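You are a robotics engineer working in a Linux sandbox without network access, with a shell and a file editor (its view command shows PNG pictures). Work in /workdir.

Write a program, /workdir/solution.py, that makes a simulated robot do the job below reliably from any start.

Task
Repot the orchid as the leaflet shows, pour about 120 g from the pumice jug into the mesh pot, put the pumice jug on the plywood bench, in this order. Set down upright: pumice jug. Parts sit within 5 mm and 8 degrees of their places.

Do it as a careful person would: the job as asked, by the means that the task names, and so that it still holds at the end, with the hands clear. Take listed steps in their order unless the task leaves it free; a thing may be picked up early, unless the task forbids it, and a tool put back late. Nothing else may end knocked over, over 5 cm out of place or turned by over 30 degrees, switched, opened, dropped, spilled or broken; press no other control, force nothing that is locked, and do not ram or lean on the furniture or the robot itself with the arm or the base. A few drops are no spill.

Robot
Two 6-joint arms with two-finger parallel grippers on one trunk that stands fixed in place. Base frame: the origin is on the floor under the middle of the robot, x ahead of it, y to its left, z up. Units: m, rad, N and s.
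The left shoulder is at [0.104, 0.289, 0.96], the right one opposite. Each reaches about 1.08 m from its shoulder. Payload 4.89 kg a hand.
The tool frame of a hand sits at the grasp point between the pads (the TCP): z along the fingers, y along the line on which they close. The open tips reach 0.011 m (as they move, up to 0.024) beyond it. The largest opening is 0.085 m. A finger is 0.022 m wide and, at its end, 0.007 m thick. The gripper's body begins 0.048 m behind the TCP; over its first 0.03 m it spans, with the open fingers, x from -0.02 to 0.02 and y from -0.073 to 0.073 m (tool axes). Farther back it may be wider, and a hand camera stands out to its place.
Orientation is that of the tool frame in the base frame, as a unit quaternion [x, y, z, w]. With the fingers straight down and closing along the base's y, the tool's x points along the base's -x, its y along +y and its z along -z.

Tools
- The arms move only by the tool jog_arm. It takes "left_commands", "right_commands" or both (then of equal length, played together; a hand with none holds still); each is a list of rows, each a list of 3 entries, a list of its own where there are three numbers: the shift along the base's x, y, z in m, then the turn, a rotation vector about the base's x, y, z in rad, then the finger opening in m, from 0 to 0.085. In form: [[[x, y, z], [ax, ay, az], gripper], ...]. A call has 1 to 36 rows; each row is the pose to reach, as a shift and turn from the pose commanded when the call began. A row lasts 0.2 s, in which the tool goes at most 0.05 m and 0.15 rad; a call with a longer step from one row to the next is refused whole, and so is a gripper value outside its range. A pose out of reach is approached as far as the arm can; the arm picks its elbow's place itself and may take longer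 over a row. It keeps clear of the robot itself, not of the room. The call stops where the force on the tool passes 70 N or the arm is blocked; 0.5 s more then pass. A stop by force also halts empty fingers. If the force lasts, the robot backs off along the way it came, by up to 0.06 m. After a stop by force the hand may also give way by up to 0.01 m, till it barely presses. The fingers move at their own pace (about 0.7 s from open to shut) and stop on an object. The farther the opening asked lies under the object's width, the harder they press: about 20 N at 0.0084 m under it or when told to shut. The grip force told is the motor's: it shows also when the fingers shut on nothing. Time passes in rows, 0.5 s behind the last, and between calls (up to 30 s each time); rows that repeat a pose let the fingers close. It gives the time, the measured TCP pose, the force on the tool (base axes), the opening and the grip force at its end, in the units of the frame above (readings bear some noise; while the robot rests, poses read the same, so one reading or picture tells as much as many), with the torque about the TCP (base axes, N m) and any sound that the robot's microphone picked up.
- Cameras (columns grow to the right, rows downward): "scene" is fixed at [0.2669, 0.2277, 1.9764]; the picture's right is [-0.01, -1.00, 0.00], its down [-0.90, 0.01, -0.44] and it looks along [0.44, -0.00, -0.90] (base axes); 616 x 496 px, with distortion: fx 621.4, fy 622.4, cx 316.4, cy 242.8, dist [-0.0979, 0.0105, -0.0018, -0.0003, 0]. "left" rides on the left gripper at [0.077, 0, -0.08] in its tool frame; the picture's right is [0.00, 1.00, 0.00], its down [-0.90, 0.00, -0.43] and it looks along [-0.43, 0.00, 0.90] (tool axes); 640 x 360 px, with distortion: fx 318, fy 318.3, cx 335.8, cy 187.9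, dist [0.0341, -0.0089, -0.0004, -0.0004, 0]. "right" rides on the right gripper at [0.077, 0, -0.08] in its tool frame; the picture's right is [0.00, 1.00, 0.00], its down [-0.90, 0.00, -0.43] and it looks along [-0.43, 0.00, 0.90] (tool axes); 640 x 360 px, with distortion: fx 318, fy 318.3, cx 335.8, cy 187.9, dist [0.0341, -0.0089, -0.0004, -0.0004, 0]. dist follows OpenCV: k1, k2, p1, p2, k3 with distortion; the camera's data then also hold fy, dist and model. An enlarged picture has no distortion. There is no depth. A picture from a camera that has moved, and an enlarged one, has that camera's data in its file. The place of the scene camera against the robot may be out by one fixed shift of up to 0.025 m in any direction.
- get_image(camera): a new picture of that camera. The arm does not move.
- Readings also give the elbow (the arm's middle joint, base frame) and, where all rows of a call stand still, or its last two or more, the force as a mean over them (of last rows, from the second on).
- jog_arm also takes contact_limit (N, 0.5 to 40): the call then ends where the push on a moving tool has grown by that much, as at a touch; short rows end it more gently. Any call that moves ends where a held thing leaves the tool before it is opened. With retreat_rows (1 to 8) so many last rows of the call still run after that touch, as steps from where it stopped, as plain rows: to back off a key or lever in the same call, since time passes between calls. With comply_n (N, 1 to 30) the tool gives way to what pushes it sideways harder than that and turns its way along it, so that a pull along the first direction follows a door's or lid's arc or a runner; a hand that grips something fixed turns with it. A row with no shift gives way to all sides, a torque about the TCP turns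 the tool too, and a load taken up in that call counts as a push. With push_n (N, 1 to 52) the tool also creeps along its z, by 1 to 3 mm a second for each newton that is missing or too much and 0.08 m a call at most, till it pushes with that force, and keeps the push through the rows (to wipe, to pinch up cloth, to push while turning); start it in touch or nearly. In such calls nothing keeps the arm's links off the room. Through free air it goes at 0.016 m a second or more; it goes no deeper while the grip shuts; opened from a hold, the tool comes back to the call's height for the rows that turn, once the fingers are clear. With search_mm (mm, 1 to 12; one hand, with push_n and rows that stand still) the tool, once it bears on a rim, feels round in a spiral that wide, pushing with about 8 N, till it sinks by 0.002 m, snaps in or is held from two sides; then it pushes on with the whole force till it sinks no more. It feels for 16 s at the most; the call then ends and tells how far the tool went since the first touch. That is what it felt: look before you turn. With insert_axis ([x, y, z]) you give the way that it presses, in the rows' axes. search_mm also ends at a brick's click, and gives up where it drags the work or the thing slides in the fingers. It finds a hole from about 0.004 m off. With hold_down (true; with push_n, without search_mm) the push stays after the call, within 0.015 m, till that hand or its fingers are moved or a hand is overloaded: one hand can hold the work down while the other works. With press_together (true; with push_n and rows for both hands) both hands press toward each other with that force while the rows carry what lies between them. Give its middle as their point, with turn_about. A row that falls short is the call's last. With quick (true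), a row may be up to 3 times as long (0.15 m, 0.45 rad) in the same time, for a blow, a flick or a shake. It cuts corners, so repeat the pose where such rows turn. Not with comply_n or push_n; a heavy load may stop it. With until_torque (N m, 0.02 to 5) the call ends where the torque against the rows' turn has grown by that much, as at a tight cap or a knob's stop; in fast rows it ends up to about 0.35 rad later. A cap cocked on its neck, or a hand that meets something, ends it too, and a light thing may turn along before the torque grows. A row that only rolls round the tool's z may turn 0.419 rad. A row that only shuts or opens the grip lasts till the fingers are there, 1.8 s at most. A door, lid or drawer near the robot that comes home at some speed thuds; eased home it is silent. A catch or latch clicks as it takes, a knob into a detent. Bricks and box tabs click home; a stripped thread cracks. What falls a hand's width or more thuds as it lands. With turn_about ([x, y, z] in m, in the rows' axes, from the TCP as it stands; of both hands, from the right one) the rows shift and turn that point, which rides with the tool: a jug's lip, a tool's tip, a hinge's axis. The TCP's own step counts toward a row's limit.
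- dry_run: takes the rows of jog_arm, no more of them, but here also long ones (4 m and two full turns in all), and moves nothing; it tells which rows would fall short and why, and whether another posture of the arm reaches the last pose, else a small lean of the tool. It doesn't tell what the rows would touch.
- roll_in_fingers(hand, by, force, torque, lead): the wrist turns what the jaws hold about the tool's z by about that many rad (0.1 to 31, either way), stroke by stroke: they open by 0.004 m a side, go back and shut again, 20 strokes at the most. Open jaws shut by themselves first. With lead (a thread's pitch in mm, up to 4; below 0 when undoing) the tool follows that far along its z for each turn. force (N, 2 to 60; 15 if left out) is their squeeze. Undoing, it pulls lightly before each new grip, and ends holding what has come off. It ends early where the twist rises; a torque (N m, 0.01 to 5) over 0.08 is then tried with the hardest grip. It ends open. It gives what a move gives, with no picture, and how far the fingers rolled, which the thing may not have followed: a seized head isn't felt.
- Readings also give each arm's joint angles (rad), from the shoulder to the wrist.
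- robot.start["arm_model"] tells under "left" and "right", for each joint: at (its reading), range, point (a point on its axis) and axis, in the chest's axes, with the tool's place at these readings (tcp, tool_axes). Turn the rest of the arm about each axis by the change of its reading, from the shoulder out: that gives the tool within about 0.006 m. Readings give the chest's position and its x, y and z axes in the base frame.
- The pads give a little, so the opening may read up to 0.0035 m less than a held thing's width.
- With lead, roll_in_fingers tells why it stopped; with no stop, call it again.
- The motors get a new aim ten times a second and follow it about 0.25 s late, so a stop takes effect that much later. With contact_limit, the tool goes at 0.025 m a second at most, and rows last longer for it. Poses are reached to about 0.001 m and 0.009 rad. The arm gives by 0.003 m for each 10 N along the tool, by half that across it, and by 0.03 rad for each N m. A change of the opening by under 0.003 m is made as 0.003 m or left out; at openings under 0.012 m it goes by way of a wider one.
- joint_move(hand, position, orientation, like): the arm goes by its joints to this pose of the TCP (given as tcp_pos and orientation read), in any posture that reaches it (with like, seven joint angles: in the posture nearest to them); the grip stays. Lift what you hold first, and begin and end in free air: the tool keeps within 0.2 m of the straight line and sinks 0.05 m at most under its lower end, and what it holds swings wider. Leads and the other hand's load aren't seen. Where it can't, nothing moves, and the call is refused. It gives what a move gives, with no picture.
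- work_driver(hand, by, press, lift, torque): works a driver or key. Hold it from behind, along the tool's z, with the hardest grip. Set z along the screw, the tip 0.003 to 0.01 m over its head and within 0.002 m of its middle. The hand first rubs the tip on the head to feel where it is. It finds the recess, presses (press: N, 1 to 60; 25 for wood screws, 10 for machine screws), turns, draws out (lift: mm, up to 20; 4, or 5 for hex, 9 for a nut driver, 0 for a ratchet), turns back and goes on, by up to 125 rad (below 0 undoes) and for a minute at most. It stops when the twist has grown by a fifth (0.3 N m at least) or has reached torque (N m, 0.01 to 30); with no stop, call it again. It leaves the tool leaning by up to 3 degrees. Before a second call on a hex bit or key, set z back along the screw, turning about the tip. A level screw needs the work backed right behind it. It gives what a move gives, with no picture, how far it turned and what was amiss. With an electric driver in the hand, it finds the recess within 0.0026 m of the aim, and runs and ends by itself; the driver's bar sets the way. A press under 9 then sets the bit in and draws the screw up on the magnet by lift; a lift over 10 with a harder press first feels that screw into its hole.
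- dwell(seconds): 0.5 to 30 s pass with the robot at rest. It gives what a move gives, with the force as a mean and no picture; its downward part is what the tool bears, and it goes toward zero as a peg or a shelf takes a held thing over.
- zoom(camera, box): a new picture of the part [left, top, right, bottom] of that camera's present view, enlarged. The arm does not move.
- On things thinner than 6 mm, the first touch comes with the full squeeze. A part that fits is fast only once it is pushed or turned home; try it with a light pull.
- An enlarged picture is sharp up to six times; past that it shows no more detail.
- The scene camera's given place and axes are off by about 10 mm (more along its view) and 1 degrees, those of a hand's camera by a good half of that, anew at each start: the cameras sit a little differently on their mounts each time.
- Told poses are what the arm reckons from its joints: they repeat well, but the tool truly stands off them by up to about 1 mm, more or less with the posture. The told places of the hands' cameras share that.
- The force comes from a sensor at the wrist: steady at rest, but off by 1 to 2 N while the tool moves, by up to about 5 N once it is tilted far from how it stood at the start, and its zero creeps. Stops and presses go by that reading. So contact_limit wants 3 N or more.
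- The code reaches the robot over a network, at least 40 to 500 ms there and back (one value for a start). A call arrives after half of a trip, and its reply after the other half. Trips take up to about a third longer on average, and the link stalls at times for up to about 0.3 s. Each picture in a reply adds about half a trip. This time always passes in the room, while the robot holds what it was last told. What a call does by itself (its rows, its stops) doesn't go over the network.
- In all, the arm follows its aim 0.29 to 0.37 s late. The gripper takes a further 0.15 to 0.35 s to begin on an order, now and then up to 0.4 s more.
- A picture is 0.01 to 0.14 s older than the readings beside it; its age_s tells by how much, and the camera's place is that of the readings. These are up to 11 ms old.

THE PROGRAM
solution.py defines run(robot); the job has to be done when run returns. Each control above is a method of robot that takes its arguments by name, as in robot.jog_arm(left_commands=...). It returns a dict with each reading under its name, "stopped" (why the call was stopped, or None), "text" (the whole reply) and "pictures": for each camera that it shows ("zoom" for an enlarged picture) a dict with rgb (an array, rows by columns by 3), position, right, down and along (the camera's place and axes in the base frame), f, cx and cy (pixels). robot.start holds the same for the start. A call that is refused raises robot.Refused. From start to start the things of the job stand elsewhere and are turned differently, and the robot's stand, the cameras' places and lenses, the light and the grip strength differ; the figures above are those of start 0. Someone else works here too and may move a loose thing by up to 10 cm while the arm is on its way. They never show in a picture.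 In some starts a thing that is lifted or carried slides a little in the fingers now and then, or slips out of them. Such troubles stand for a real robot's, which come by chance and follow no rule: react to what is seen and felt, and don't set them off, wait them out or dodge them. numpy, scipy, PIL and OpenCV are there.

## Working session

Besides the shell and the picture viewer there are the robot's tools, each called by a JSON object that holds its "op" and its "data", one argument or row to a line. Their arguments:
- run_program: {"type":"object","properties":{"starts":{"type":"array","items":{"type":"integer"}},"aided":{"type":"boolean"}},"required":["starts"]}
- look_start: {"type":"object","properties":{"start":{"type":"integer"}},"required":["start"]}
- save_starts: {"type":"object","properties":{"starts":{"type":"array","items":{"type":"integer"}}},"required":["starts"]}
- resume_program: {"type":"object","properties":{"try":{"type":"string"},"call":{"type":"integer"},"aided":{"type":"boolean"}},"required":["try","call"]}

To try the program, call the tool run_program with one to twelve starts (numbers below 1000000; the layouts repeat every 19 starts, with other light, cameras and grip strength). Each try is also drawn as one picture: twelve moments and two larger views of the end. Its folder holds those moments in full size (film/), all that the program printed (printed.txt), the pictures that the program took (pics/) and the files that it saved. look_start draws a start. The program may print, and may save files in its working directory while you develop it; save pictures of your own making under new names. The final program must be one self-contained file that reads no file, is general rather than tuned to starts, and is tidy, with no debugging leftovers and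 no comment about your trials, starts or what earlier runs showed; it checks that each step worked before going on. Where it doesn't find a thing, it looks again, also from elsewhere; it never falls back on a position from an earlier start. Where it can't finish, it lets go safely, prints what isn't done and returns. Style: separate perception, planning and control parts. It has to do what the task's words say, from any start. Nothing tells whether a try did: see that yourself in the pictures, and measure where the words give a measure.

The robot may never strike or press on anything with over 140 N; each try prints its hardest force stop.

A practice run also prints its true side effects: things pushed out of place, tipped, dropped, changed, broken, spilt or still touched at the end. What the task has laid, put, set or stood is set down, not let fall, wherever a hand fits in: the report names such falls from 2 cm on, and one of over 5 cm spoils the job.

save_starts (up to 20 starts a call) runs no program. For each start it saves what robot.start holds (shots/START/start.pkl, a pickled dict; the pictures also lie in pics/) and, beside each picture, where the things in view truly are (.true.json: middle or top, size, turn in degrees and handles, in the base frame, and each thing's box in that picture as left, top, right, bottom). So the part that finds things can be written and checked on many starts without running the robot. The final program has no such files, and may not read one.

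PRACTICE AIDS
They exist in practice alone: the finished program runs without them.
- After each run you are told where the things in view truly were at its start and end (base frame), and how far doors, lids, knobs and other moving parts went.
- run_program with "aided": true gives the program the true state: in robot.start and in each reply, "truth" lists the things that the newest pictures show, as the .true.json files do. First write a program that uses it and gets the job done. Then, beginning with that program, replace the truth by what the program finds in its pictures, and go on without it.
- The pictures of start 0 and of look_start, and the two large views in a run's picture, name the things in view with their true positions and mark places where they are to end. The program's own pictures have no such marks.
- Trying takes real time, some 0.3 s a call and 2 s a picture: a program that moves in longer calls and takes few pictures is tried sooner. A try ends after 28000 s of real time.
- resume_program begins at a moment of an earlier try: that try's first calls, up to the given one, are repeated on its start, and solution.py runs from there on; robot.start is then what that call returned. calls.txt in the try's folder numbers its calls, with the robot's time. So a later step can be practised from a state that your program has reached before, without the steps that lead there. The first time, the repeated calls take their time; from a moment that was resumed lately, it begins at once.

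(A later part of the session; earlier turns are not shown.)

```bash
cd /workdir && ls && cat build.sh && wc -l src/* dev/* && cat src/a_geometry.py src/b_kit.py
```

```text
build.sh
dev
mont.py
pics
runs
shots
solution.py
src
start0
#!/bin/bash
cd /workdir; cat src/[a-f]_*.py > solution.py
for f in "$@"; do grep -v "^from lay\|^sys.path" dev/$f.py >> solution.py; done
python3 -c "import ast;ast.parse(open('/workdir/solution.py').read())"
   140 src/a_geometry.py
   151 src/b_kit.py
   386 src/c_perception.py
   346 src/d_planning.py
    75 src/e_control.py
   371 src/f_job.py
    49 dev/aided.py
    29 dev/ba0.py
    25 dev/ba1.py
     1 dev/cal.pkl
    14 dev/dat.py
    24 dev/e1.py
    16 dev/e10.py
    22 dev/e11.py
    15 dev/e12.py
     9 dev/e13.py
    19 dev/e14.py
    25 dev/e15.py
    19 dev/e16.py
    22 dev/e2.py
    29 dev/e3.py
    10 dev/e4.py
    24 dev/e5.py
    12 dev/e6.py
    17 dev/e7.py
    25 dev/e8.py
    27 dev/e9.py
    43 dev/gauge0.py
    16 dev/lay.py
    83 dev/lib0.py
    45 dev/lib1.py
     9 dev/logs.py
    19 dev/meas.py
    26 dev/orch1.py
    15 dev/orch2.py
    34 dev/orch3.py
    26 dev/orch4.py
    53 dev/pt.py
    17 dev/resume.py
    11 dev/t_bench.py
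    19 dev/t_cal.py
    23 dev/t_cov.py
    11 dev/t_dbg.py
    19 dev/t_hand.py
    13 dev/t_kin.py
    18 dev/t_look.py
    14 dev/t_pg.py
    12 dev/t_plan.py
    10 dev/t_pour.py
    28 dev/t_seat.py
    48 dev/trace.py
    63 dev/vis0.py
    18 dev/world0.py
    14 dev/x1.py
     6 dev/x2.py
  2615 total
"""Repot an orchid and top it up with pumice.

The left arm does the work; the right one lends its camera. Poses are 4x4 matrices in the base
frame, lengths are metres and angles degrees. A thing's frame lies in the middle of its foot.
The file has five parts: geometry and the kit, perception, planning, control, and the job.
"""
from collections import Counter
from contextlib import suppress
from dataclasses import dataclass, replace
from functools import cached_property, lru_cache, partial
from itertools import islice, product

import cv2
import numpy as np
from scipy.ndimage import map_coordinates
from scipy.optimize import least_squares
from scipy.spatial import cKDTree
from scipy.spatial.transform import Rotation

# ======================================================================================
# Geometry
# ======================================================================================

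X, Y, Z = np.eye(3)
DOWN = np.diag([-1.0, 1.0, -1.0, 1.0])
norm = np.linalg.norm
inv = np.linalg.inv


class Failed(Exception):
    """A step did not work out; the message says what was seen or felt."""


def toward(yaw):
    return np.array([np.cos(np.radians(yaw)), np.sin(np.radians(yaw)), 0.0])


def bearing(vector):
    return np.degrees(np.arctan2(vector[1], vector[0]))


def wrap(angle, period=360):
    return (angle + period / 2) % period - period / 2


def rigid(position=(0, 0, 0), rotvec=(0, 0, 0)):
    pose = np.eye(4)
    pose[:3, :3] = cv2.Rodrigues(np.array(rotvec, float))[0]
    pose[:3, 3] = position
    return pose


def rigids(changes):
    """Poses from rows of a shift and a rotation vector."""
    poses = np.tile(np.eye(4), (len(changes), 1, 1))
    poses[:, :3, :3] = Rotation.from_rotvec(changes[:, 3:]).as_matrix()
    poses[:, :3, 3] = changes[:, :3]
    return poses


def turn(axis, angle):
    return rigid(rotvec=np.radians(angle) * np.asarray(axis))


def at(position, yaw=0.0):
    return rigid(position, np.radians(yaw) * Z)


def spot(pose):
    return pose[..., :3, 3]


def yaw_of(pose):
    return bearing(pose[:3, 0])


def tilt_of(pose):
    return np.degrees(np.arccos(np.clip(pose[2, 2], -1, 1)))


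def rotvec(start, end):
    return Rotation.from_matrix(end[:3, :3] @ start[:3, :3].T).as_rotvec()


def apply(pose, points):
    return points @ np.swapaxes(pose[..., :3, :3], -1, -2) + (
        pose[..., None, :3, 3] if pose.ndim > 2 else pose[:3, 3])


def resample(poses, step, angle):
    """The path through the poses, without its first one, in pieces of at most step and angle."""
    out = []
    for start, end in zip(poses, poses[1:]):
        move, swing = spot(end) - spot(start), rotvec(start, end)
        count = max(1, int(np.ceil(max(norm(move) / step, np.degrees(norm(swing)) / angle))))
        for part in np.arange(1, count + 1) / count:
            pose = rigid(rotvec=swing * part) @ start
            pose[:3, 3] = spot(start) + move * part
            out.append(pose)
    return out


def line(start, end, step):
    start, end = np.array(start, float), np.array(end, float)
    return np.linspace(start, end, int(np.ceil(norm(end - start) / step)) + 1)


def circle(radius, height, count, middle=(0, 0)):
    angle = np.linspace(0, 2 * np.pi, count, endpoint=False)
    return np.c_[middle[0] + radius * np.cos(angle), middle[1] + radius * np.sin(angle),
                 np.full(count, height)]


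def dashes(points):
    """Short strokes, as pairs of points, along the line through the points."""
    middles = (points[1:] + points[:-1]) / 2
    return np.stack([middles, middles + np.diff(points, axis=0) / 100], 1)


def ring(radius, height, count, middle=(0, 0)):
    points = circle(radius, height, count, middle)
    return np.stack([points, points + (np.roll(points, -1, 0) - np.roll(points, 1, 0)) / 100], 1)


def chain(*corners, step=0.005):
    return np.vstack([dashes(line(a, b, step)) for a, b in zip(corners, corners[1:])])


def lathe(*profile, middle=(0, 0), step=0.003):
    """Points on the surface swept by a profile of (radius, height) corners."""
    return np.vstack([circle(r, z, 1 + int(2 * np.pi * r / step), middle)
                      for a, b in zip(profile, profile[1:]) for r, z in line(a, b, step)])


def block(low, high, step=0.003):
    """Points on the faces of a box."""
    axes = [line([a], [b], step)[:, 0] for a, b in zip(low, high)]
    grid = np.stack(np.meshgrid(*axes), -1).reshape(-1, 3)
    return grid[(np.isclose(grid, low) | np.isclose(grid, high)).any(1)]


# ======================================================================================
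# The kit: shapes of its parts, where they belong and how they can be held
# ======================================================================================

COVER_RIM, COVER_HEIGHT = 0.0745, 0.115
MESH_RIM, MESH_HEIGHT = 0.0662, 0.105
JUG_RIM, JUG_HEIGHT = 0.043, 0.125
GRAMS_TO_POUR = 120
CANE_TUBE = at(0.047 * X)
GAUGE_TUBE = at(0.045 * toward(-118))
TAG_SLOT = at(0.048 * toward(118), 118)
LEAF_FAN = ((0.075, -0.029, 0.029), (0.125, -0.030, 0.030), (0.160, -0.045, 0.042),
            (0.185, -0.074, 0.073), (0.235, -0.082, 0.078), (0.252, -0.086, -0.020))


@dataclass(frozen=True)
class Grasp:
    tool: np.ndarray      # the tool in the thing's frame
    back: np.ndarray      # from there to where the open hand is clear of the thing
    cost: float = 0.0


@dataclass(frozen=True, eq=False)
class Part:
    """A thing and one way to handle it; parts of the same name stand for the same thing."""
    name: str
    surface: np.ndarray
    grasps: tuple = ()
    period: int = 360           # it is the same after a turn by this much
    opening: float = 0.0        # fingers on the way in
    squeeze: float = 0.0        # opening asked for when gripping
    release: float = 0.0        # fingers on the way out
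    held: tuple = (0.0, 0.0)    # range of the opening read with the thing in the hand
    lift: float = 0.03          # way up that frees it where it first stands
    entry: float = 0.03         # way down into its place
    leans: tuple = ((0, 0),)    # how far it may lean at the foot and the top of those ways
    foot: float = 0.0           # height of its foot over the bench where it first stands
    slack: float = np.inf       # least slide in the fingers that the hand's camera can tell

    def __eq__(self, other):
        return self.name == other.name

    def __hash__(self):
        return hash(self.name)


def finger_tip(opening):
    """How far the finger tips reach beyond the TCP."""
    return np.sqrt(0.057 ** 2 - (opening / 2 - 0.005) ** 2) - 0.0328


def pinch(tips, yaw, lean, reach=0.024):
    """Tool with its finger tips at a point, closing across yaw and leaning toward it."""
    return at(tips, yaw) @ turn(Y, lean) @ DOWN @ at(-reach * Z)


def corner_pinch(corner, yaw, lean):
    """As pinch, placed by the pads' leading corner, which is the higher one."""
    return pinch(corner, yaw, lean) @ at(-np.sign(lean) * 0.011 * X)


def rim_pinches(radius, height, slope, depth, azimuths):
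    grasps = []
    for azimuth, side, lean in product(azimuths, (90, -90), (0, 15, -15, 30, -30, 45, -45, 55, -55)):
        wall = turn(Z, azimuth) @ at([radius, 0, height]) @ turn(Y, slope)
        tips = (0.008 * abs(np.sin(np.radians(lean))) - depth) * Z
        grasps.append(Grasp(wall @ pinch(tips, side, lean), wall[:3, 2] * 0.045, abs(lean) / 45))
    return tuple(grasps)


def orchid_surface():
    height, left, right = np.array(LEAF_FAN).T
    rows = [block((np.interp(z, height, left), -0.014, z), (np.interp(z, height, right), 0.02, z),
                  0.004) for z in np.arange(0.075, 0.253, 0.004)]
    return np.vstack(rows + [lathe((0.024, 0.006), (0.024, 0.075))])


def handle_surface():
    bends = ((0.042, 0, 0.103), (0.066, 0, 0.102), (0.0745, 0, 0.093), (0.0745, 0, 0.04),
             (0.04, 0, 0.025))
    core = np.vstack([line(a, b, 0.003) for a, b in zip(bends, bends[1:])])
    return np.vstack([core + 0.0055 * side for side in (X, -X, Y, -Y, Z, -Z)])


def along_tool(tool, way, cost=0.0):
    return Grasp(tool, -way * tool[:3, 2], cost)


COVER = Part("cover pot", np.vstack([lathe((0.05, 0.008), (0.07, 0.115), (COVER_RIM, 0.115)),
                                     lathe((COVER_RIM, 0.115), (0.055, 0), step=0.005)]))
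OLD_POT = Part("old pot", lathe((0.03, 0), (0.038, 0.07), (0.044, 0.072)))
HOLDER = Part("holder", block((-0.02, -0.075, 0), (0.02, 0.075, 0.035)))
RISER = Part(
    "riser", lathe((0.043, 0), (0.043, 0.02), (0.047, 0.02), (0.047, 0)),
    tuple(Grasp(pinch([0.025, 0, 0.01], 180, lean), 0.05 * Z, abs(lean - 15) / 20)
          for lean in (15, 10, 20)),
    period=60, opening=0.016, release=0.013, held=(0.0015, 0.0045), entry=0.12, slack=0.002)
MESH = Part(
    "mesh pot",
    np.vstack([lathe((0.045, 0), (0.06, 0.105), (MESH_RIM, 0.105), (0.063, 0.098), (0.047, 0))]
              + [lathe((r, 0.105), (r, 0.055), middle=spot(tube))
                 for tube, r in ((CANE_TUBE, 0.0073), (GAUGE_TUBE, 0.01), (TAG_SLOT, 0.01))]),
    rim_pinches(0.0597, MESH_HEIGHT, 9, 0.013, (45, 60, 75, 160, 180, 200, 285, 300, 315)),
    opening=0.024, release=0.016, held=(0.002, 0.007), entry=0.105, slack=0.001)
CONE = Part(
    "air cone", lathe((0.024, 0), (0.024, 0.004), (0.0115, 0.004), (0.0115, 0.035), (0.004, 0.048)),
    tuple(along_tool(pinch(0.027 * Z, 0, lean, 0.023), 0.06, abs(lean) / 30)
          for lean in (0, 20, -20, 40, -40)),
    period=15, opening=0.04, squeeze=0.012, release=0.027, held=(0.018, 0.026), entry=0.115, slack=0.003)
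ORCHID = Part(
    "orchid", orchid_surface(),
    tuple(Grasp(at([0.015, 0, 0.2], yaw) @ DOWN, 0.08 * Z) for yaw in (0, 180)),
    opening=0.08, squeeze=0.016, release=0.045, held=(0.022, 0.032), lift=0.085, entry=0.11,
    leans=((0, 0), (0, 5), (0, 9), (2, 11), (4, 13), (6, 15)), foot=0.004, slack=0.009)
CANE = Part(
    "cane", lathe((0.0035, 0), (0.0035, 0.2), (0, 0.2)),
    tuple(Grasp(pinch([-0.006 * np.sin(np.radians(lean)), 0, 0.175], 0, lean), 0.045 * Z,
                abs(lean) / 30) for lean in (0, 10, 20, 30, -10, -20, -30)),
    period=15, opening=0.03, release=0.016, held=(0.004, 0.009), lift=0.045, entry=0.06, foot=0.006)
GAUGE = Part(
    "gauge", lathe((0.006, 0), (0.006, 0.091), (0, 0.091)),
    tuple(along_tool(corner_pinch([-0.006 * np.sign(lean), 0, 0.076], 0, lean), 0.045,
                     abs(abs(lean) - 25) / 30) for lean in (25, 35, -25, -35)),
    period=15, opening=0.03, squeeze=0.004, release=0.02, held=(0.009, 0.014), lift=0.045, entry=0.06,
    foot=0.006)
TAG = Part(
    "name tag", block((-0.001, -0.009, 0), (0.001, 0.009, 0.09), 0.002),
    tuple(along_tool(corner_pinch(0.077 * Z - 0.002 * Y, side * 90, side * lean), 0.04,
                     abs(lean - 35) / 30) for side in (1, -1) for lean in (25, 35, 45, 55)),
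    opening=0.018, release=0.01, held=(0.0008, 0.0035), lift=0.045, entry=0.05, foot=0.006)
JUG = Part(
    "pumice jug",
    np.vstack([lathe((0.039, 0), (JUG_RIM, 0.125), (0.039, 0.125), (0.037, 0.09), (0, 0.09)),
               handle_surface()]),
    rim_pinches(0.0405, JUG_HEIGHT, 1, 0.021, range(45, 316, 45)),
    opening=0.025, release=0.02, held=(0.002, 0.009), lift=0.02, entry=0.02)
JUG_BY_HANDLE = Part(
    "pumice jug", JUG.surface,
    tuple(along_tool(at([0.073, 0, 0.072], 180) @ turn(Y, dip - 90) @ DOWN, 0.045)
          for dip in (20, 15, 10, 5, 0)),
    opening=0.04, release=0.04, held=(0.008, 0.013), slack=0.011)

# The leaflet's steps: each part, what it goes into, and its place in the frame of that.
SEATS = {RISER: (COVER, at(0.008 * Z, 90)),
         MESH: (COVER, at(0.028 * Z)),
         CONE: (MESH, at(0.004 * Z, -62)),
         ORCHID: (MESH, at(0.004 * Z, -90)),
         CANE: (MESH, CANE_TUBE @ at(0.064 * Z)),
         GAUGE: (MESH, GAUGE_TUBE @ at(0.064 * Z)),
         TAG: (MESH, TAG_SLOT @ at(0.074 * Z))}
```

```bash
cd /workdir && cat src/c_perception.py
```

```text
# ======================================================================================
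# Perception
# ======================================================================================

@dataclass(frozen=True)
class Looks:
    marks: tuple                  # rows of a colour, whether it shows there (1 or -1), and points
    sides: tuple = ()             # further marks, which move when the thing is turned
    edges: np.ndarray = None      # sharp edges, as dashes
    shaft: tuple = ()             # a round body: radius and height at its lower and upper end
    wobble: float = 0.0           # how far it may lean where it stands
    hidden: float = -1.0          # height up to which it stands in a hole
    enough: float = 0.55          # support with which it counts as seen


def slot_edges(across, along):
    corners = np.array([(across, along, 0), (-across, along, 0), (-across, -along, 0), (across, -along, 0)])
    return chain(*apply(TAG_SLOT @ at(MESH_HEIGHT * Z), corners[[0, 1, 2, 3, 0]]))


def disc(radius, height):
    return np.vstack([circle(radius, height, 10), circle(radius / 2, height, 5)])


def leaf_margins():
    """Both margins of the orchid's outer leaves, each given by its tip and three bends a side in mm."""
    leaves = np.array([
        ((-94, 23, 254), (-56, 23, 228), (-36, 19, 194), (-24, 11, 147), (-69, 7, 241), (-45, 0, 206), (-22, 0, 135)),
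        ((-73, -5, 187), (-50, 5, 174), (-38, 5, 160), (-32, 5, 140), (-59, -10, 179), (-44, -11, 163), (-29, -10, 129)),
        ((81, 7, 235), (59, 12, 209), (45, 14, 188), (29, 11, 146), (53, 3, 226), (33, -1, 197), (21, 0, 147)),
        ((73, -6, 186), (58, 2, 177), (44, 6, 162), (32, 7, 133), (51, -10, 177), (43, -7, 163), (34, -4, 134))])
    curve = np.vander(np.linspace(0.1, 3, 14), 4) @ inv(np.vander(range(4)))
    return curve @ leaves[:, [[0, 1, 2, 3], [0, 4, 5, 6]]] / 1000


LOOKS = {
    COVER: Looks((("blue", 1, disc(0.064, 0.115)), ("blue", -1, circle(0.086, 0.115, 12))),
                 edges=ring(COVER_RIM, COVER_HEIGHT, 80)),
    RISER: Looks(
        (("grey", 1, np.vstack([circle(0.045, 0.02, 18), circle(0.003, 0.02, 6)])),
         ("wood", 1, np.vstack([circle(0.06, 0.02, 12), circle(0.03, 0.02, 13)]))),
        edges=np.vstack([ring(0.047, 0.02, 36), ring(0.043, 0.02, 36), ring(0.047, 0, 24)] + [
            apply(turn(Z, spoke), chain((0.012, y, 0.02), (0.04, y, 0.02), step=0.007))
            for spoke in range(0, 360, 60) for y in (0.0015, -0.0015)])),
    MESH: Looks(
        (("dark", 1, disc(0.052, 0.105)), ("dark", -1, circle(0.078, 0.105, 14)),
         ("blue", -1, disc(0.05, 0.105))),
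        edges=np.vstack([ring(MESH_RIM, 0.105, 44), ring(0.0604, 0.105, 28),
                         slot_edges(0.0045, 0.0135), slot_edges(0.0025, 0.011)]
                        + [ring(radius, 0.105, 12, spot(CANE_TUBE)) for radius in (0.0073, 0.0048)]
                        + [ring(radius, 0.105, 12, spot(GAUGE_TUBE)) for radius in (0.0098, 0.0075)])),
    CONE: Looks((("green", 1, np.vstack([disc(0.02, 0.004), line(0.01 * Z, 0.046 * Z, 0.007)])),
                 ("green", -1, circle(0.031, 0, 14))),
                edges=np.vstack([ring(0.024, 0.0035, 40), ring(0.005, 0.048, 16)])),
    ORCHID: Looks((("green", 1, line(0.085 * Z, 0.2 * Z, 0.01)),),
                  (("green", 1, leaf_margins().mean(1)[:, 2::2].reshape(-1, 3)),),
                  np.vstack([dashes(margin) for leaf in leaf_margins() for margin in leaf]), wobble=2),
    CANE: Looks((("green", 1, line(0.04 * Z, 0.197 * Z, 0.008)),
                 ("green", -1, np.vstack([circle(0.018, z, 6) for z in (0.06, 0.12, 0.18)]))),
                edges=np.vstack([ring(0.0035, z, 10) for z in (0, 0.2)]), shaft=((0.0035, 0), (0.0035, 0.2)),
                wobble=2, hidden=0.035, enough=0.72),
    GAUGE: Looks((("wood", -1, line(0.035 * Z, 0.075 * Z, 0.004)),),
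                 edges=np.vstack([ring(0.006, z, 10) for z in (0, 0.066, 0.075, 0.084)]),
                 shaft=((0.006, 0), (0.006, 0.085)), wobble=1.5, hidden=0.03),
    TAG: Looks((("yellow", 1, line(0.04 * Z, 0.087 * Z, 0.004)),),
               (("yellow", 1, np.vstack([line((0, y, 0.04), (0, y, 0.087), 0.008) for y in (-0.007, 0.007)])),),
               chain((0, -0.009, 0), (0, -0.009, 0.09), (0, 0.009, 0.09), (0, 0.009, 0), (0, -0.009, 0),
                     step=0.003), wobble=1.5, hidden=0.032, enough=0.68),
    JUG: Looks(
        (("grey", 1, np.vstack([disc(0.03, 0.03), disc(0.03, 0.06)])),
         ("grey", -1, np.vstack([circle(0.06, 0, 14), circle(0.055, 0.125, 14)]))),
        (("grey", 1, line((0.05, 0, 0.103), (0.072, 0, 0.098), 0.004)),
         ("grey", -1, np.array([(0.07, -0.02, 0.1), (0.07, 0.02, 0.1), (0.088, -0.012, 0.1), (0.088, 0.012, 0.1)]))),
        np.vstack([ring(JUG_RIM, JUG_HEIGHT, 40), ring(0.04, JUG_HEIGHT, 40), ring(0.039, 0, 24)] + [
            chain((0.047, y, 0.103), (0.066, y, 0.102), (0.073, y, 0.097), step=0.004)
            for y in (-0.0055, 0.0055)]), ((0.039, 0.002), (0.0425, 0.12))),
}


def finger_corners(tool, opening):
    """The corners of four convex pieces that cover the fingers."""
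    pad = ((-0.001, 0.001), (0.008, 0.001), (0.015, -0.02), (0.015, -0.04), (-0.001, -0.04))
    link = ((-0.001, -0.036), (0.022, -0.034), (0.036, -0.05), (0.036, -0.06), (-0.01, -0.06))
    return [apply(tool, np.array([(x, side * (opening / 2 + y), finger_tip(opening) + z)
                                  for x in (-width, width) for y, z in piece]))
            for side in (1, -1) for piece, width in ((pad, 0.012), (link, 0.018))]


def plays(spread=0.0, rise=0.0, tilt=0.0, yaw=0.0):
    """How far a pose may be off: its shift and turn along and about the three axes."""
    return np.array([spread, spread, rise, *np.radians([tilt, tilt, yaw])])


class Camera:
    """What is learnt about a camera: the error of its mount, and the colour that wood has in it."""

    def __init__(self):
        self.mount, self.wood = np.eye(4), np.log([190.0, 162.0, 125.0])


class View:
    """A picture, with the corners of the fingers that may show in it."""

    def __init__(self, picture, camera, fingers=()):
        self.camera, self.fingers, self.maps = camera, fingers, {}
        self.light = np.log(np.float32(picture["rgb"]) + 8)
        self.size = np.array(self.light.shape[1::-1])
        self.told = rigid(picture["position"], Rotation.from_matrix(
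            np.column_stack([picture[axis] for axis in ("right", "down", "along")])).as_rotvec())
        self.focal = np.array([picture["f"], picture.get("fy", picture["f"])])
        self.centre = np.array([picture["cx"], picture["cy"]])
        self.lens = picture.get("dist", np.zeros(5))

    @property
    def pose(self):
        return self.told @ self.camera.mount

    def project(self, points):
        pose = self.pose
        local = (points - spot(pose)) @ pose[:3, :3]
        x, y = np.moveaxis(np.clip(local[..., :2] / np.maximum(local[..., 2:], 1e-3), -1.5, 1.5), -1, 0)
        k1, k2, p1, p2, _ = self.lens
        r2 = x * x + y * y
        gain = 1 + r2 * (k1 + r2 * k2) + 2 * (p1 * y + p2 * x)
        return np.stack([x * gain + p2 * r2, y * gain + p1 * r2], -1) * self.focal + self.centre

    def scale(self, points):
        """Pixels to the metre at the points."""
        return self.focal[0] / np.maximum(apply(inv(self.pose), points)[..., 2], 0.02)

    @cached_property
    def clear(self):
        """One where the picture shows something other than the fingers."""
        mask = np.pad(np.ones(self.size[::-1] - 6, np.float32), 3)
        for corners in self.fingers:
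            cv2.fillConvexPoly(mask, cv2.convexHull(np.int32(self.project(corners))), 0)
        return mask

    def colour(self, name, blur):
        """From 1 where the picture has that colour to -1 where it has not."""
        if (name, blur) not in self.maps:
            red, green, blue = cv2.split(cv2.GaussianBlur(self.light, (0, 0), 0.7) - np.float32(self.camera.wood))
            warm, verdant, bright = red - blue, green - red, (red + green + blue) / 3
            margins = {"wood": (warm + 0.11, 0.4 - warm, 0.08 - verdant, verdant + 0.15, bright + 1.2),
                       "grey": (-0.15 - warm, warm + 0.45, 0.2 - verdant, (bright + 0.9) / 4),
                       "dark": ((-0.5 - bright) / 4,),
                       "blue": (-0.6 - warm, blue - green - 0.3),
                       "green": (verdant - 0.19, green - blue + 0.08),
                       "yellow": (green - blue - 0.45, 0.12 - verdant, verdant + 0.2)}[name]
            shown = np.clip(np.min(margins, 0) / 0.04, -1, 1) * self.clear
            self.maps[name, blur] = cv2.GaussianBlur(shown, (0, 0), blur)
        return self.maps[name, blur]

    def grain(self, blur):
        """The direction across edges as a complex number of twice its angle, near 1 for clear ones."""
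        if blur not in self.maps:
            smooth = cv2.GaussianBlur(self.light, (0, 0), max(0.7, blur / 2))
            slope = cv2.Sobel(smooth, cv2.CV_32F, 1, 0) + 1j * cv2.Sobel(smooth, cv2.CV_32F, 0, 1)
            grain = (slope ** 2).sum(-1)
            grain *= self.clear / (np.sqrt(abs(grain)) + 1e-6) / (np.sqrt(abs(grain)) + 0.4 / blur ** 0.5)
            self.maps[blur] = cv2.GaussianBlur(grain.real, (0, 0), blur) + 1j * cv2.GaussianBlur(grain.imag, (0, 0), blur)
        return self.maps[blur]

    def trace(self, strokes, reach):
        """Where the picture's edges pass the strokes: pixels, their normals, and which were found."""
        start, end = np.moveaxis(self.project(strokes), 1, 0)
        along = (end - start) / np.maximum(norm(end - start, axis=1, keepdims=True), 1e-9)
        across = along[:, ::-1] * [1, -1]
        reach = max(1.5, reach * np.median(self.scale(strokes[:, 0])))
        ways = np.arange(-reach - 1, reach + 1.1, 0.5)
        pixels = (start + ways[:, None, None] * across) + np.arange(-2, 3)[:, None, None, None] * along
        smooth = cv2.GaussianBlur(self.light, (0, 0), 0.7)
        profile = np.mean([cv2.remap(smooth, np.float32(band), None, cv2.INTER_CUBIC) for band in pixels], 0)
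        step = norm(profile[2:] - profile[:-2], axis=-1)
        peak, each = step[1:-1].argmax(0) + 1, np.arange(len(strokes))
        before, top, after = step[peak - 1, each], step[peak, each], step[peak + 1, each]
        way = ways[peak + 1] + 0.25 * (before - after) / np.minimum(before - 2 * top + after, -1e-6)
        found = (top > np.maximum(np.maximum(before, after), 0.03)) & (pick(self.clear, start) > 0.5)
        return start + way[:, None] * across, across, found


def pick(image, pixels):
    """The image's values at the pixels, and zero outside it."""
    return map_coordinates(image, [pixels[..., 1], pixels[..., 0]], order=1)


def outline(looks, poses, view):
    """The edges that a thing at each of the poses shows to a view, as strokes in the base frame."""
    shapes = [(poses, looks.edges)]
    if looks.shaft:
        low, high = (radius * X + height * Z for radius, height in looks.shaft)
        x, y, _ = apply(inv(poses), spot(view.pose))[:, 0].T
        for side in (1, -1):
            flank = np.arctan2(y, x) + side * np.arccos(np.minimum(1, low[0] / np.hypot(x, y)))
            shapes.append((poses @ rigids(np.outer(flank, np.r_[0, 0, 0, Z])), chain(low, high, step=norm(high - low) / 20)))
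    return np.hstack([apply(frames[:, None], strokes[strokes[:, 0, 2] > looks.hidden]) for frames, strokes in shapes])


def blur_for(view, pose, width):
    """A width at the thing in pixels, in steps of half an octave so that the maps can be kept."""
    return float(2 ** (np.round(2 * np.log2(max(0.7, width * view.scale(spot(pose))))) / 2))


def colour_score(looks, views, poses, width):
    """How well the colours agree with a thing at each pose, from -1 to 1; the worst mark counts most."""
    scores = []
    for name, sign, points in looks.marks + looks.sides:
        agreed, shown = 0, 0.5
        for view in views:
            pixels = view.project(apply(poses, points))
            agreed += sign * pick(view.colour(name, blur_for(view, poses[len(poses) // 2], width)), pixels).mean(-1)
            shown += pick(view.clear, pixels).mean(-1)
        scores.append(agreed / shown)
    return (np.min(scores, 0) + np.mean(scores, 0)) / 2 if scores else np.zeros(len(poses))


def edge_score(looks, views, poses, width):
    """How well the pictures' edges agree with a thing at each pose, from -1 to 1."""
    scores = []
    for view in views:
        start, end = np.moveaxis(view.project(outline(looks, poses, view)), 2, 0)
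        along = (end - start) @ [1, 1j] + 1e-9
        grain = pick(view.grain(blur_for(view, poses[0], width)), start)
        scores.append(-(grain * (along.conj() / abs(along)) ** 2).real.mean(-1))
    return np.mean(scores, 0)


def match(looks, views, poses, width):
    return colour_score(looks, views, poses, width) / 4 + edge_score(looks, views, poses, width)


def misses(view, strokes, traced):
    """How far the strokes lie from the edges that were traced for them, in units of the noise."""
    pixels, across, found = traced
    noise = np.maximum(0.4, 0.0004 * view.scale(strokes[:, 0]))
    return (np.sum((view.project(strokes[:, 0]) - pixels) * across, 1) / noise)[found]


def fit(looks, views, guess, play, pivot=np.eye(4)):
    """A thing's pose near the guess, and the share of its features that the views bear out.

    The play counts in the frame of the pivot, which is given in the frame of the thing."""
    random = np.random.default_rng(0)
    posed = lambda changes: guess @ pivot @ rigids(changes * play) @ inv(pivot)
    best = np.zeros((1, 6))
    for shrink, width in ((1, 0.002), (0.5, 0.002), (0.3, 0.0014), (0.15, 0.001), (0.08, 0.0007), (0.04, 0.0007)):
        tries = np.vstack([best, random.choice(best, 500) + shrink * random.normal(size=(500, 6))])
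        scores = match(looks, views, posed(tries), width) - 0.002 * np.sum(tries ** 2, 1)
        best = tries[np.argsort(-scores)[:20]]
    change = best[0]
    strokes = lambda change: [outline(looks, posed(change[None]), view)[0] for view in views]
    errors = lambda change: np.concatenate(list(map(misses, views, strokes(change), traces)))

    def costs(change):
        error = errors(change)
        return np.r_[np.sign(error) * np.sqrt(np.log1p(error ** 2) * 30 / max(len(error), 1)), change]

    for reach in (0.0012, 0.0008):
        traces = [view.trace(shape, reach) for view, shape in zip(views, strokes(change))]
        change = least_squares(costs, change, xtol=1e-3, ftol=1e-3).x
    shown = sum(pick(view.clear, view.project(shape[:, 0])).sum() for view, shape in zip(views, strokes(change)))
    return posed(change[None])[0], np.sum(abs(errors(change)) < 1.5) / max(shown, 20)


def turned(poses, angles):
    return (poses[..., None, :, :] @ np.array([turn(Z, angle) for angle in angles])).reshape(-1, 4, 4)


def around(middle, radius):
    """A level grid of places to search."""
    ways = np.arange(-radius, radius + 0.001, min(0.006, radius / 4))
    return np.array([middle + (x, y, 0) for x in ways for y in ways])


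def find(looks, period, views, places):
    """The likeliest pose of a thing that stands upright near one of the places, and its support."""
    poses = rigids(np.c_[places, 0 * places])
    for score, count in ((colour_score, 1200), (match, 120)):
        if len(poses) > count:
            poses = poses[np.argsort(-score(replace(looks, sides=()), views, poses, 0.003))[:count]]
    poses = turned(poses, range(0, period, 15))
    scores, found = match(looks, views, poses, 0.003), []
    for _ in range(4 if len(places) > 1000 else 2):
        pose = poses[scores.argmax()]
        scores[(norm(spot(poses) - spot(pose), axis=1) < 0.02) & (poses[:, :3, 0] @ pose[:3, 0] > 0)] = -1
        for spread in (0.005, 0.003):
            turns = turned(at([*spot(pose)[:2], places[0, 2]]), range(0, period, 2))
            pose, support = fit(looks, views, turns[match(looks, views, turns, 0.0014).argmax()],
                                plays(spread, 0.001, looks.wobble, 3))
        found.append((match(looks, views, pose[None], 0.001)[0], pose, support))
    return max(found, key=lambda row: row[0])[1:]


def bare(part, **changes):
    """The looks of a thing away from the bench, where only its edges can be relied on."""
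    return replace(LOOKS[part], marks=(), sides=(), **changes)


def held_pose(part, view, tool, held):
    """Where a thing sits in the tool frame: the pads let it slide and swing, but only along them."""
    up = held[:3, 2] * [1, 0, 1]
    pads = rigid(0.015 * Z, np.arctan2(up[0], up[2]) * Y)
    play = np.r_[0.0015, 0.0007, 0.004, np.radians([1, 2.5, 1])]
    pose, support = fit(bare(part, hidden=-1), [view], tool @ held, play, inv(held) @ pads)
    return inv(tool) @ pose, support


def calibrate(camera, sightings, places):
    """Corrects the camera's mount from views of things with a rim, and gives their better places."""
    parts = list(dict.fromkeys(part for part, _ in sightings))
    tops = {part: part.surface[:, 2].max() * Z for part in parts}
    for play in (plays(0.008, 0.009, yaw=3), plays(0.002, 0.002, yaw=2)):
        seen = []
        for part, view in sightings:
            pose, support = fit(LOOKS[part], [view], places[part], play)
            if support > 0.45:
                seen.append((parts.index(part), view.told, apply(inv(view.pose) @ pose, tops[part])))

        def errors(values):
            mount, middles = rigid(values[:3], values[3:6]), values[6:].reshape(-1, 3)
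            pairs = [(apply(inv(told @ mount), middles[k]), local) for k, told, local in seen]
            return np.r_[np.ravel([(*(a[:2] / a[2] - b[:2] / b[2]) / 0.001, (a[2] / b[2] - 1) / 0.01)
                                   for a, b in pairs]), (values - start) / 0.02]

        start = np.r_[np.zeros(6), np.ravel([apply(places[part], tops[part]) for part in parts])]
        values = least_squares(errors, start, loss="soft_l1", x_scale=0.001).x
        camera.mount = rigid(values[:3], values[3:6])
        places = {part: at(middle - tops[part], yaw_of(places[part]))
                  for part, middle in zip(parts, values[6:].reshape(-1, 3))}
    return places


def survey_bench(views, height, places):
    """The bench's front edge, left edge and top, and points on whatever else may stand on it."""
    xs, ys, zs = np.arange(0.3, 1.3, 0.012), np.arange(-0.5, 0.8, 0.012), height + np.arange(0, 0.26, 0.012)
    cells = np.stack(np.meshgrid(xs, ys, zs, indexing="ij"), -1)
    wood, explained = np.zeros((2, *cells.shape[:3]), bool)
    for view in views:
        pixels, eye = view.project(cells), spot(view.pose)
        depth = np.zeros(view.size[::-1], np.float32)
        for part, pose in places.items():
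            points = apply(pose, part.surface)
            shape = cv2.fillConvexPoly(0 * depth, cv2.convexHull(np.int32(view.project(points))),
                                       norm(points - eye, axis=1).max() + 0.01)
            depth = np.maximum(depth, cv2.dilate(shape, np.ones((9, 9))))
        wood |= pick(view.colour("wood", 1.0), pixels) > 0.3
        explained |= pick(depth, pixels) > norm(cells - eye, axis=-1)
    top = cv2.morphologyEx(np.uint8(wood[..., 0]), cv2.MORPH_OPEN, np.ones((3, 3))) > 0
    front = np.percentile(xs[top.argmax(0)][top.any(0)], 30)
    left = np.percentile(ys[::-1][top[:, ::-1].argmax(1)][top.any(1)], 70)
    solid = np.logical_and.accumulate(~wood & ~explained, axis=2)
    solid &= (cells[..., 0] > front + 0.02) & (cells[..., 1] < left - 0.02)
    return np.array([front, left, height]), cells[solid]


def wood_colour(views):
    return np.median(np.vstack([view.light[view.colour("wood", 1.0) > 0.5] for view in views]), 0)


def pumice_level(views, jugs):
    """The mean height of the pumice in the jug, from views into it while it leans different ways.

    The views may be out by some centimetres, so each is set right by the jug's rim."""
    rim = Looks((), edges=np.vstack([ring(JUG_RIM, JUG_HEIGHT, 60), ring(0.04, JUG_HEIGHT, 60)]))
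    shifts = rigids(np.pad(around(np.zeros(3), 0.008) * 7.5, ((0, 0), (0, 3))))
    shifts = (shifts[:, None] @ rigids(np.pad(around(np.zeros(3), 0.008)[::2], ((0, 0), (0, 3))))).reshape(-1, 4, 4)
    shift = shifts[sum(edge_score(rim, [view], shifts @ jug, 0.002) for view, jug in zip(views, jugs)).argmax()]
    across = np.arange(-0.033, 0.0331, 0.0006)
    heights = np.arange(0.005, JUG_HEIGHT, 0.001)
    cells = np.stack(np.meshgrid(across, across, heights), -1)
    layers = []
    for view, jug in zip(views, jugs):
        pose, support = fit(rim, [view], shift @ jug, plays(0.002, 0.015))
        log("  rim", (spot(pose) - spot(jug)) * 1000, round(support, 2))
        if support < 0.4:
            raise Failed("the jug's rim is not to be seen")
        light = view.light.mean(-1)
        layers.append(pick(cv2.GaussianBlur(light, (0, 0), 0.8) - cv2.GaussianBlur(light, (0, 0), 6),
                           view.project(apply(pose, cells))))
    pooled = lambda values: cv2.GaussianBlur(values, (0, 0), 4)
    mismatch = pooled(np.var(layers, 0)) / (pooled(np.mean(np.square(layers), 0)) + 1e-4)
    inside = norm(cells[:, :, 0, :2], axis=-1) < 0.03
    found = np.sort(heights[mismatch.argmin(-1)][inside])
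    return found[len(found) // 10:-len(found) // 10].mean()
```

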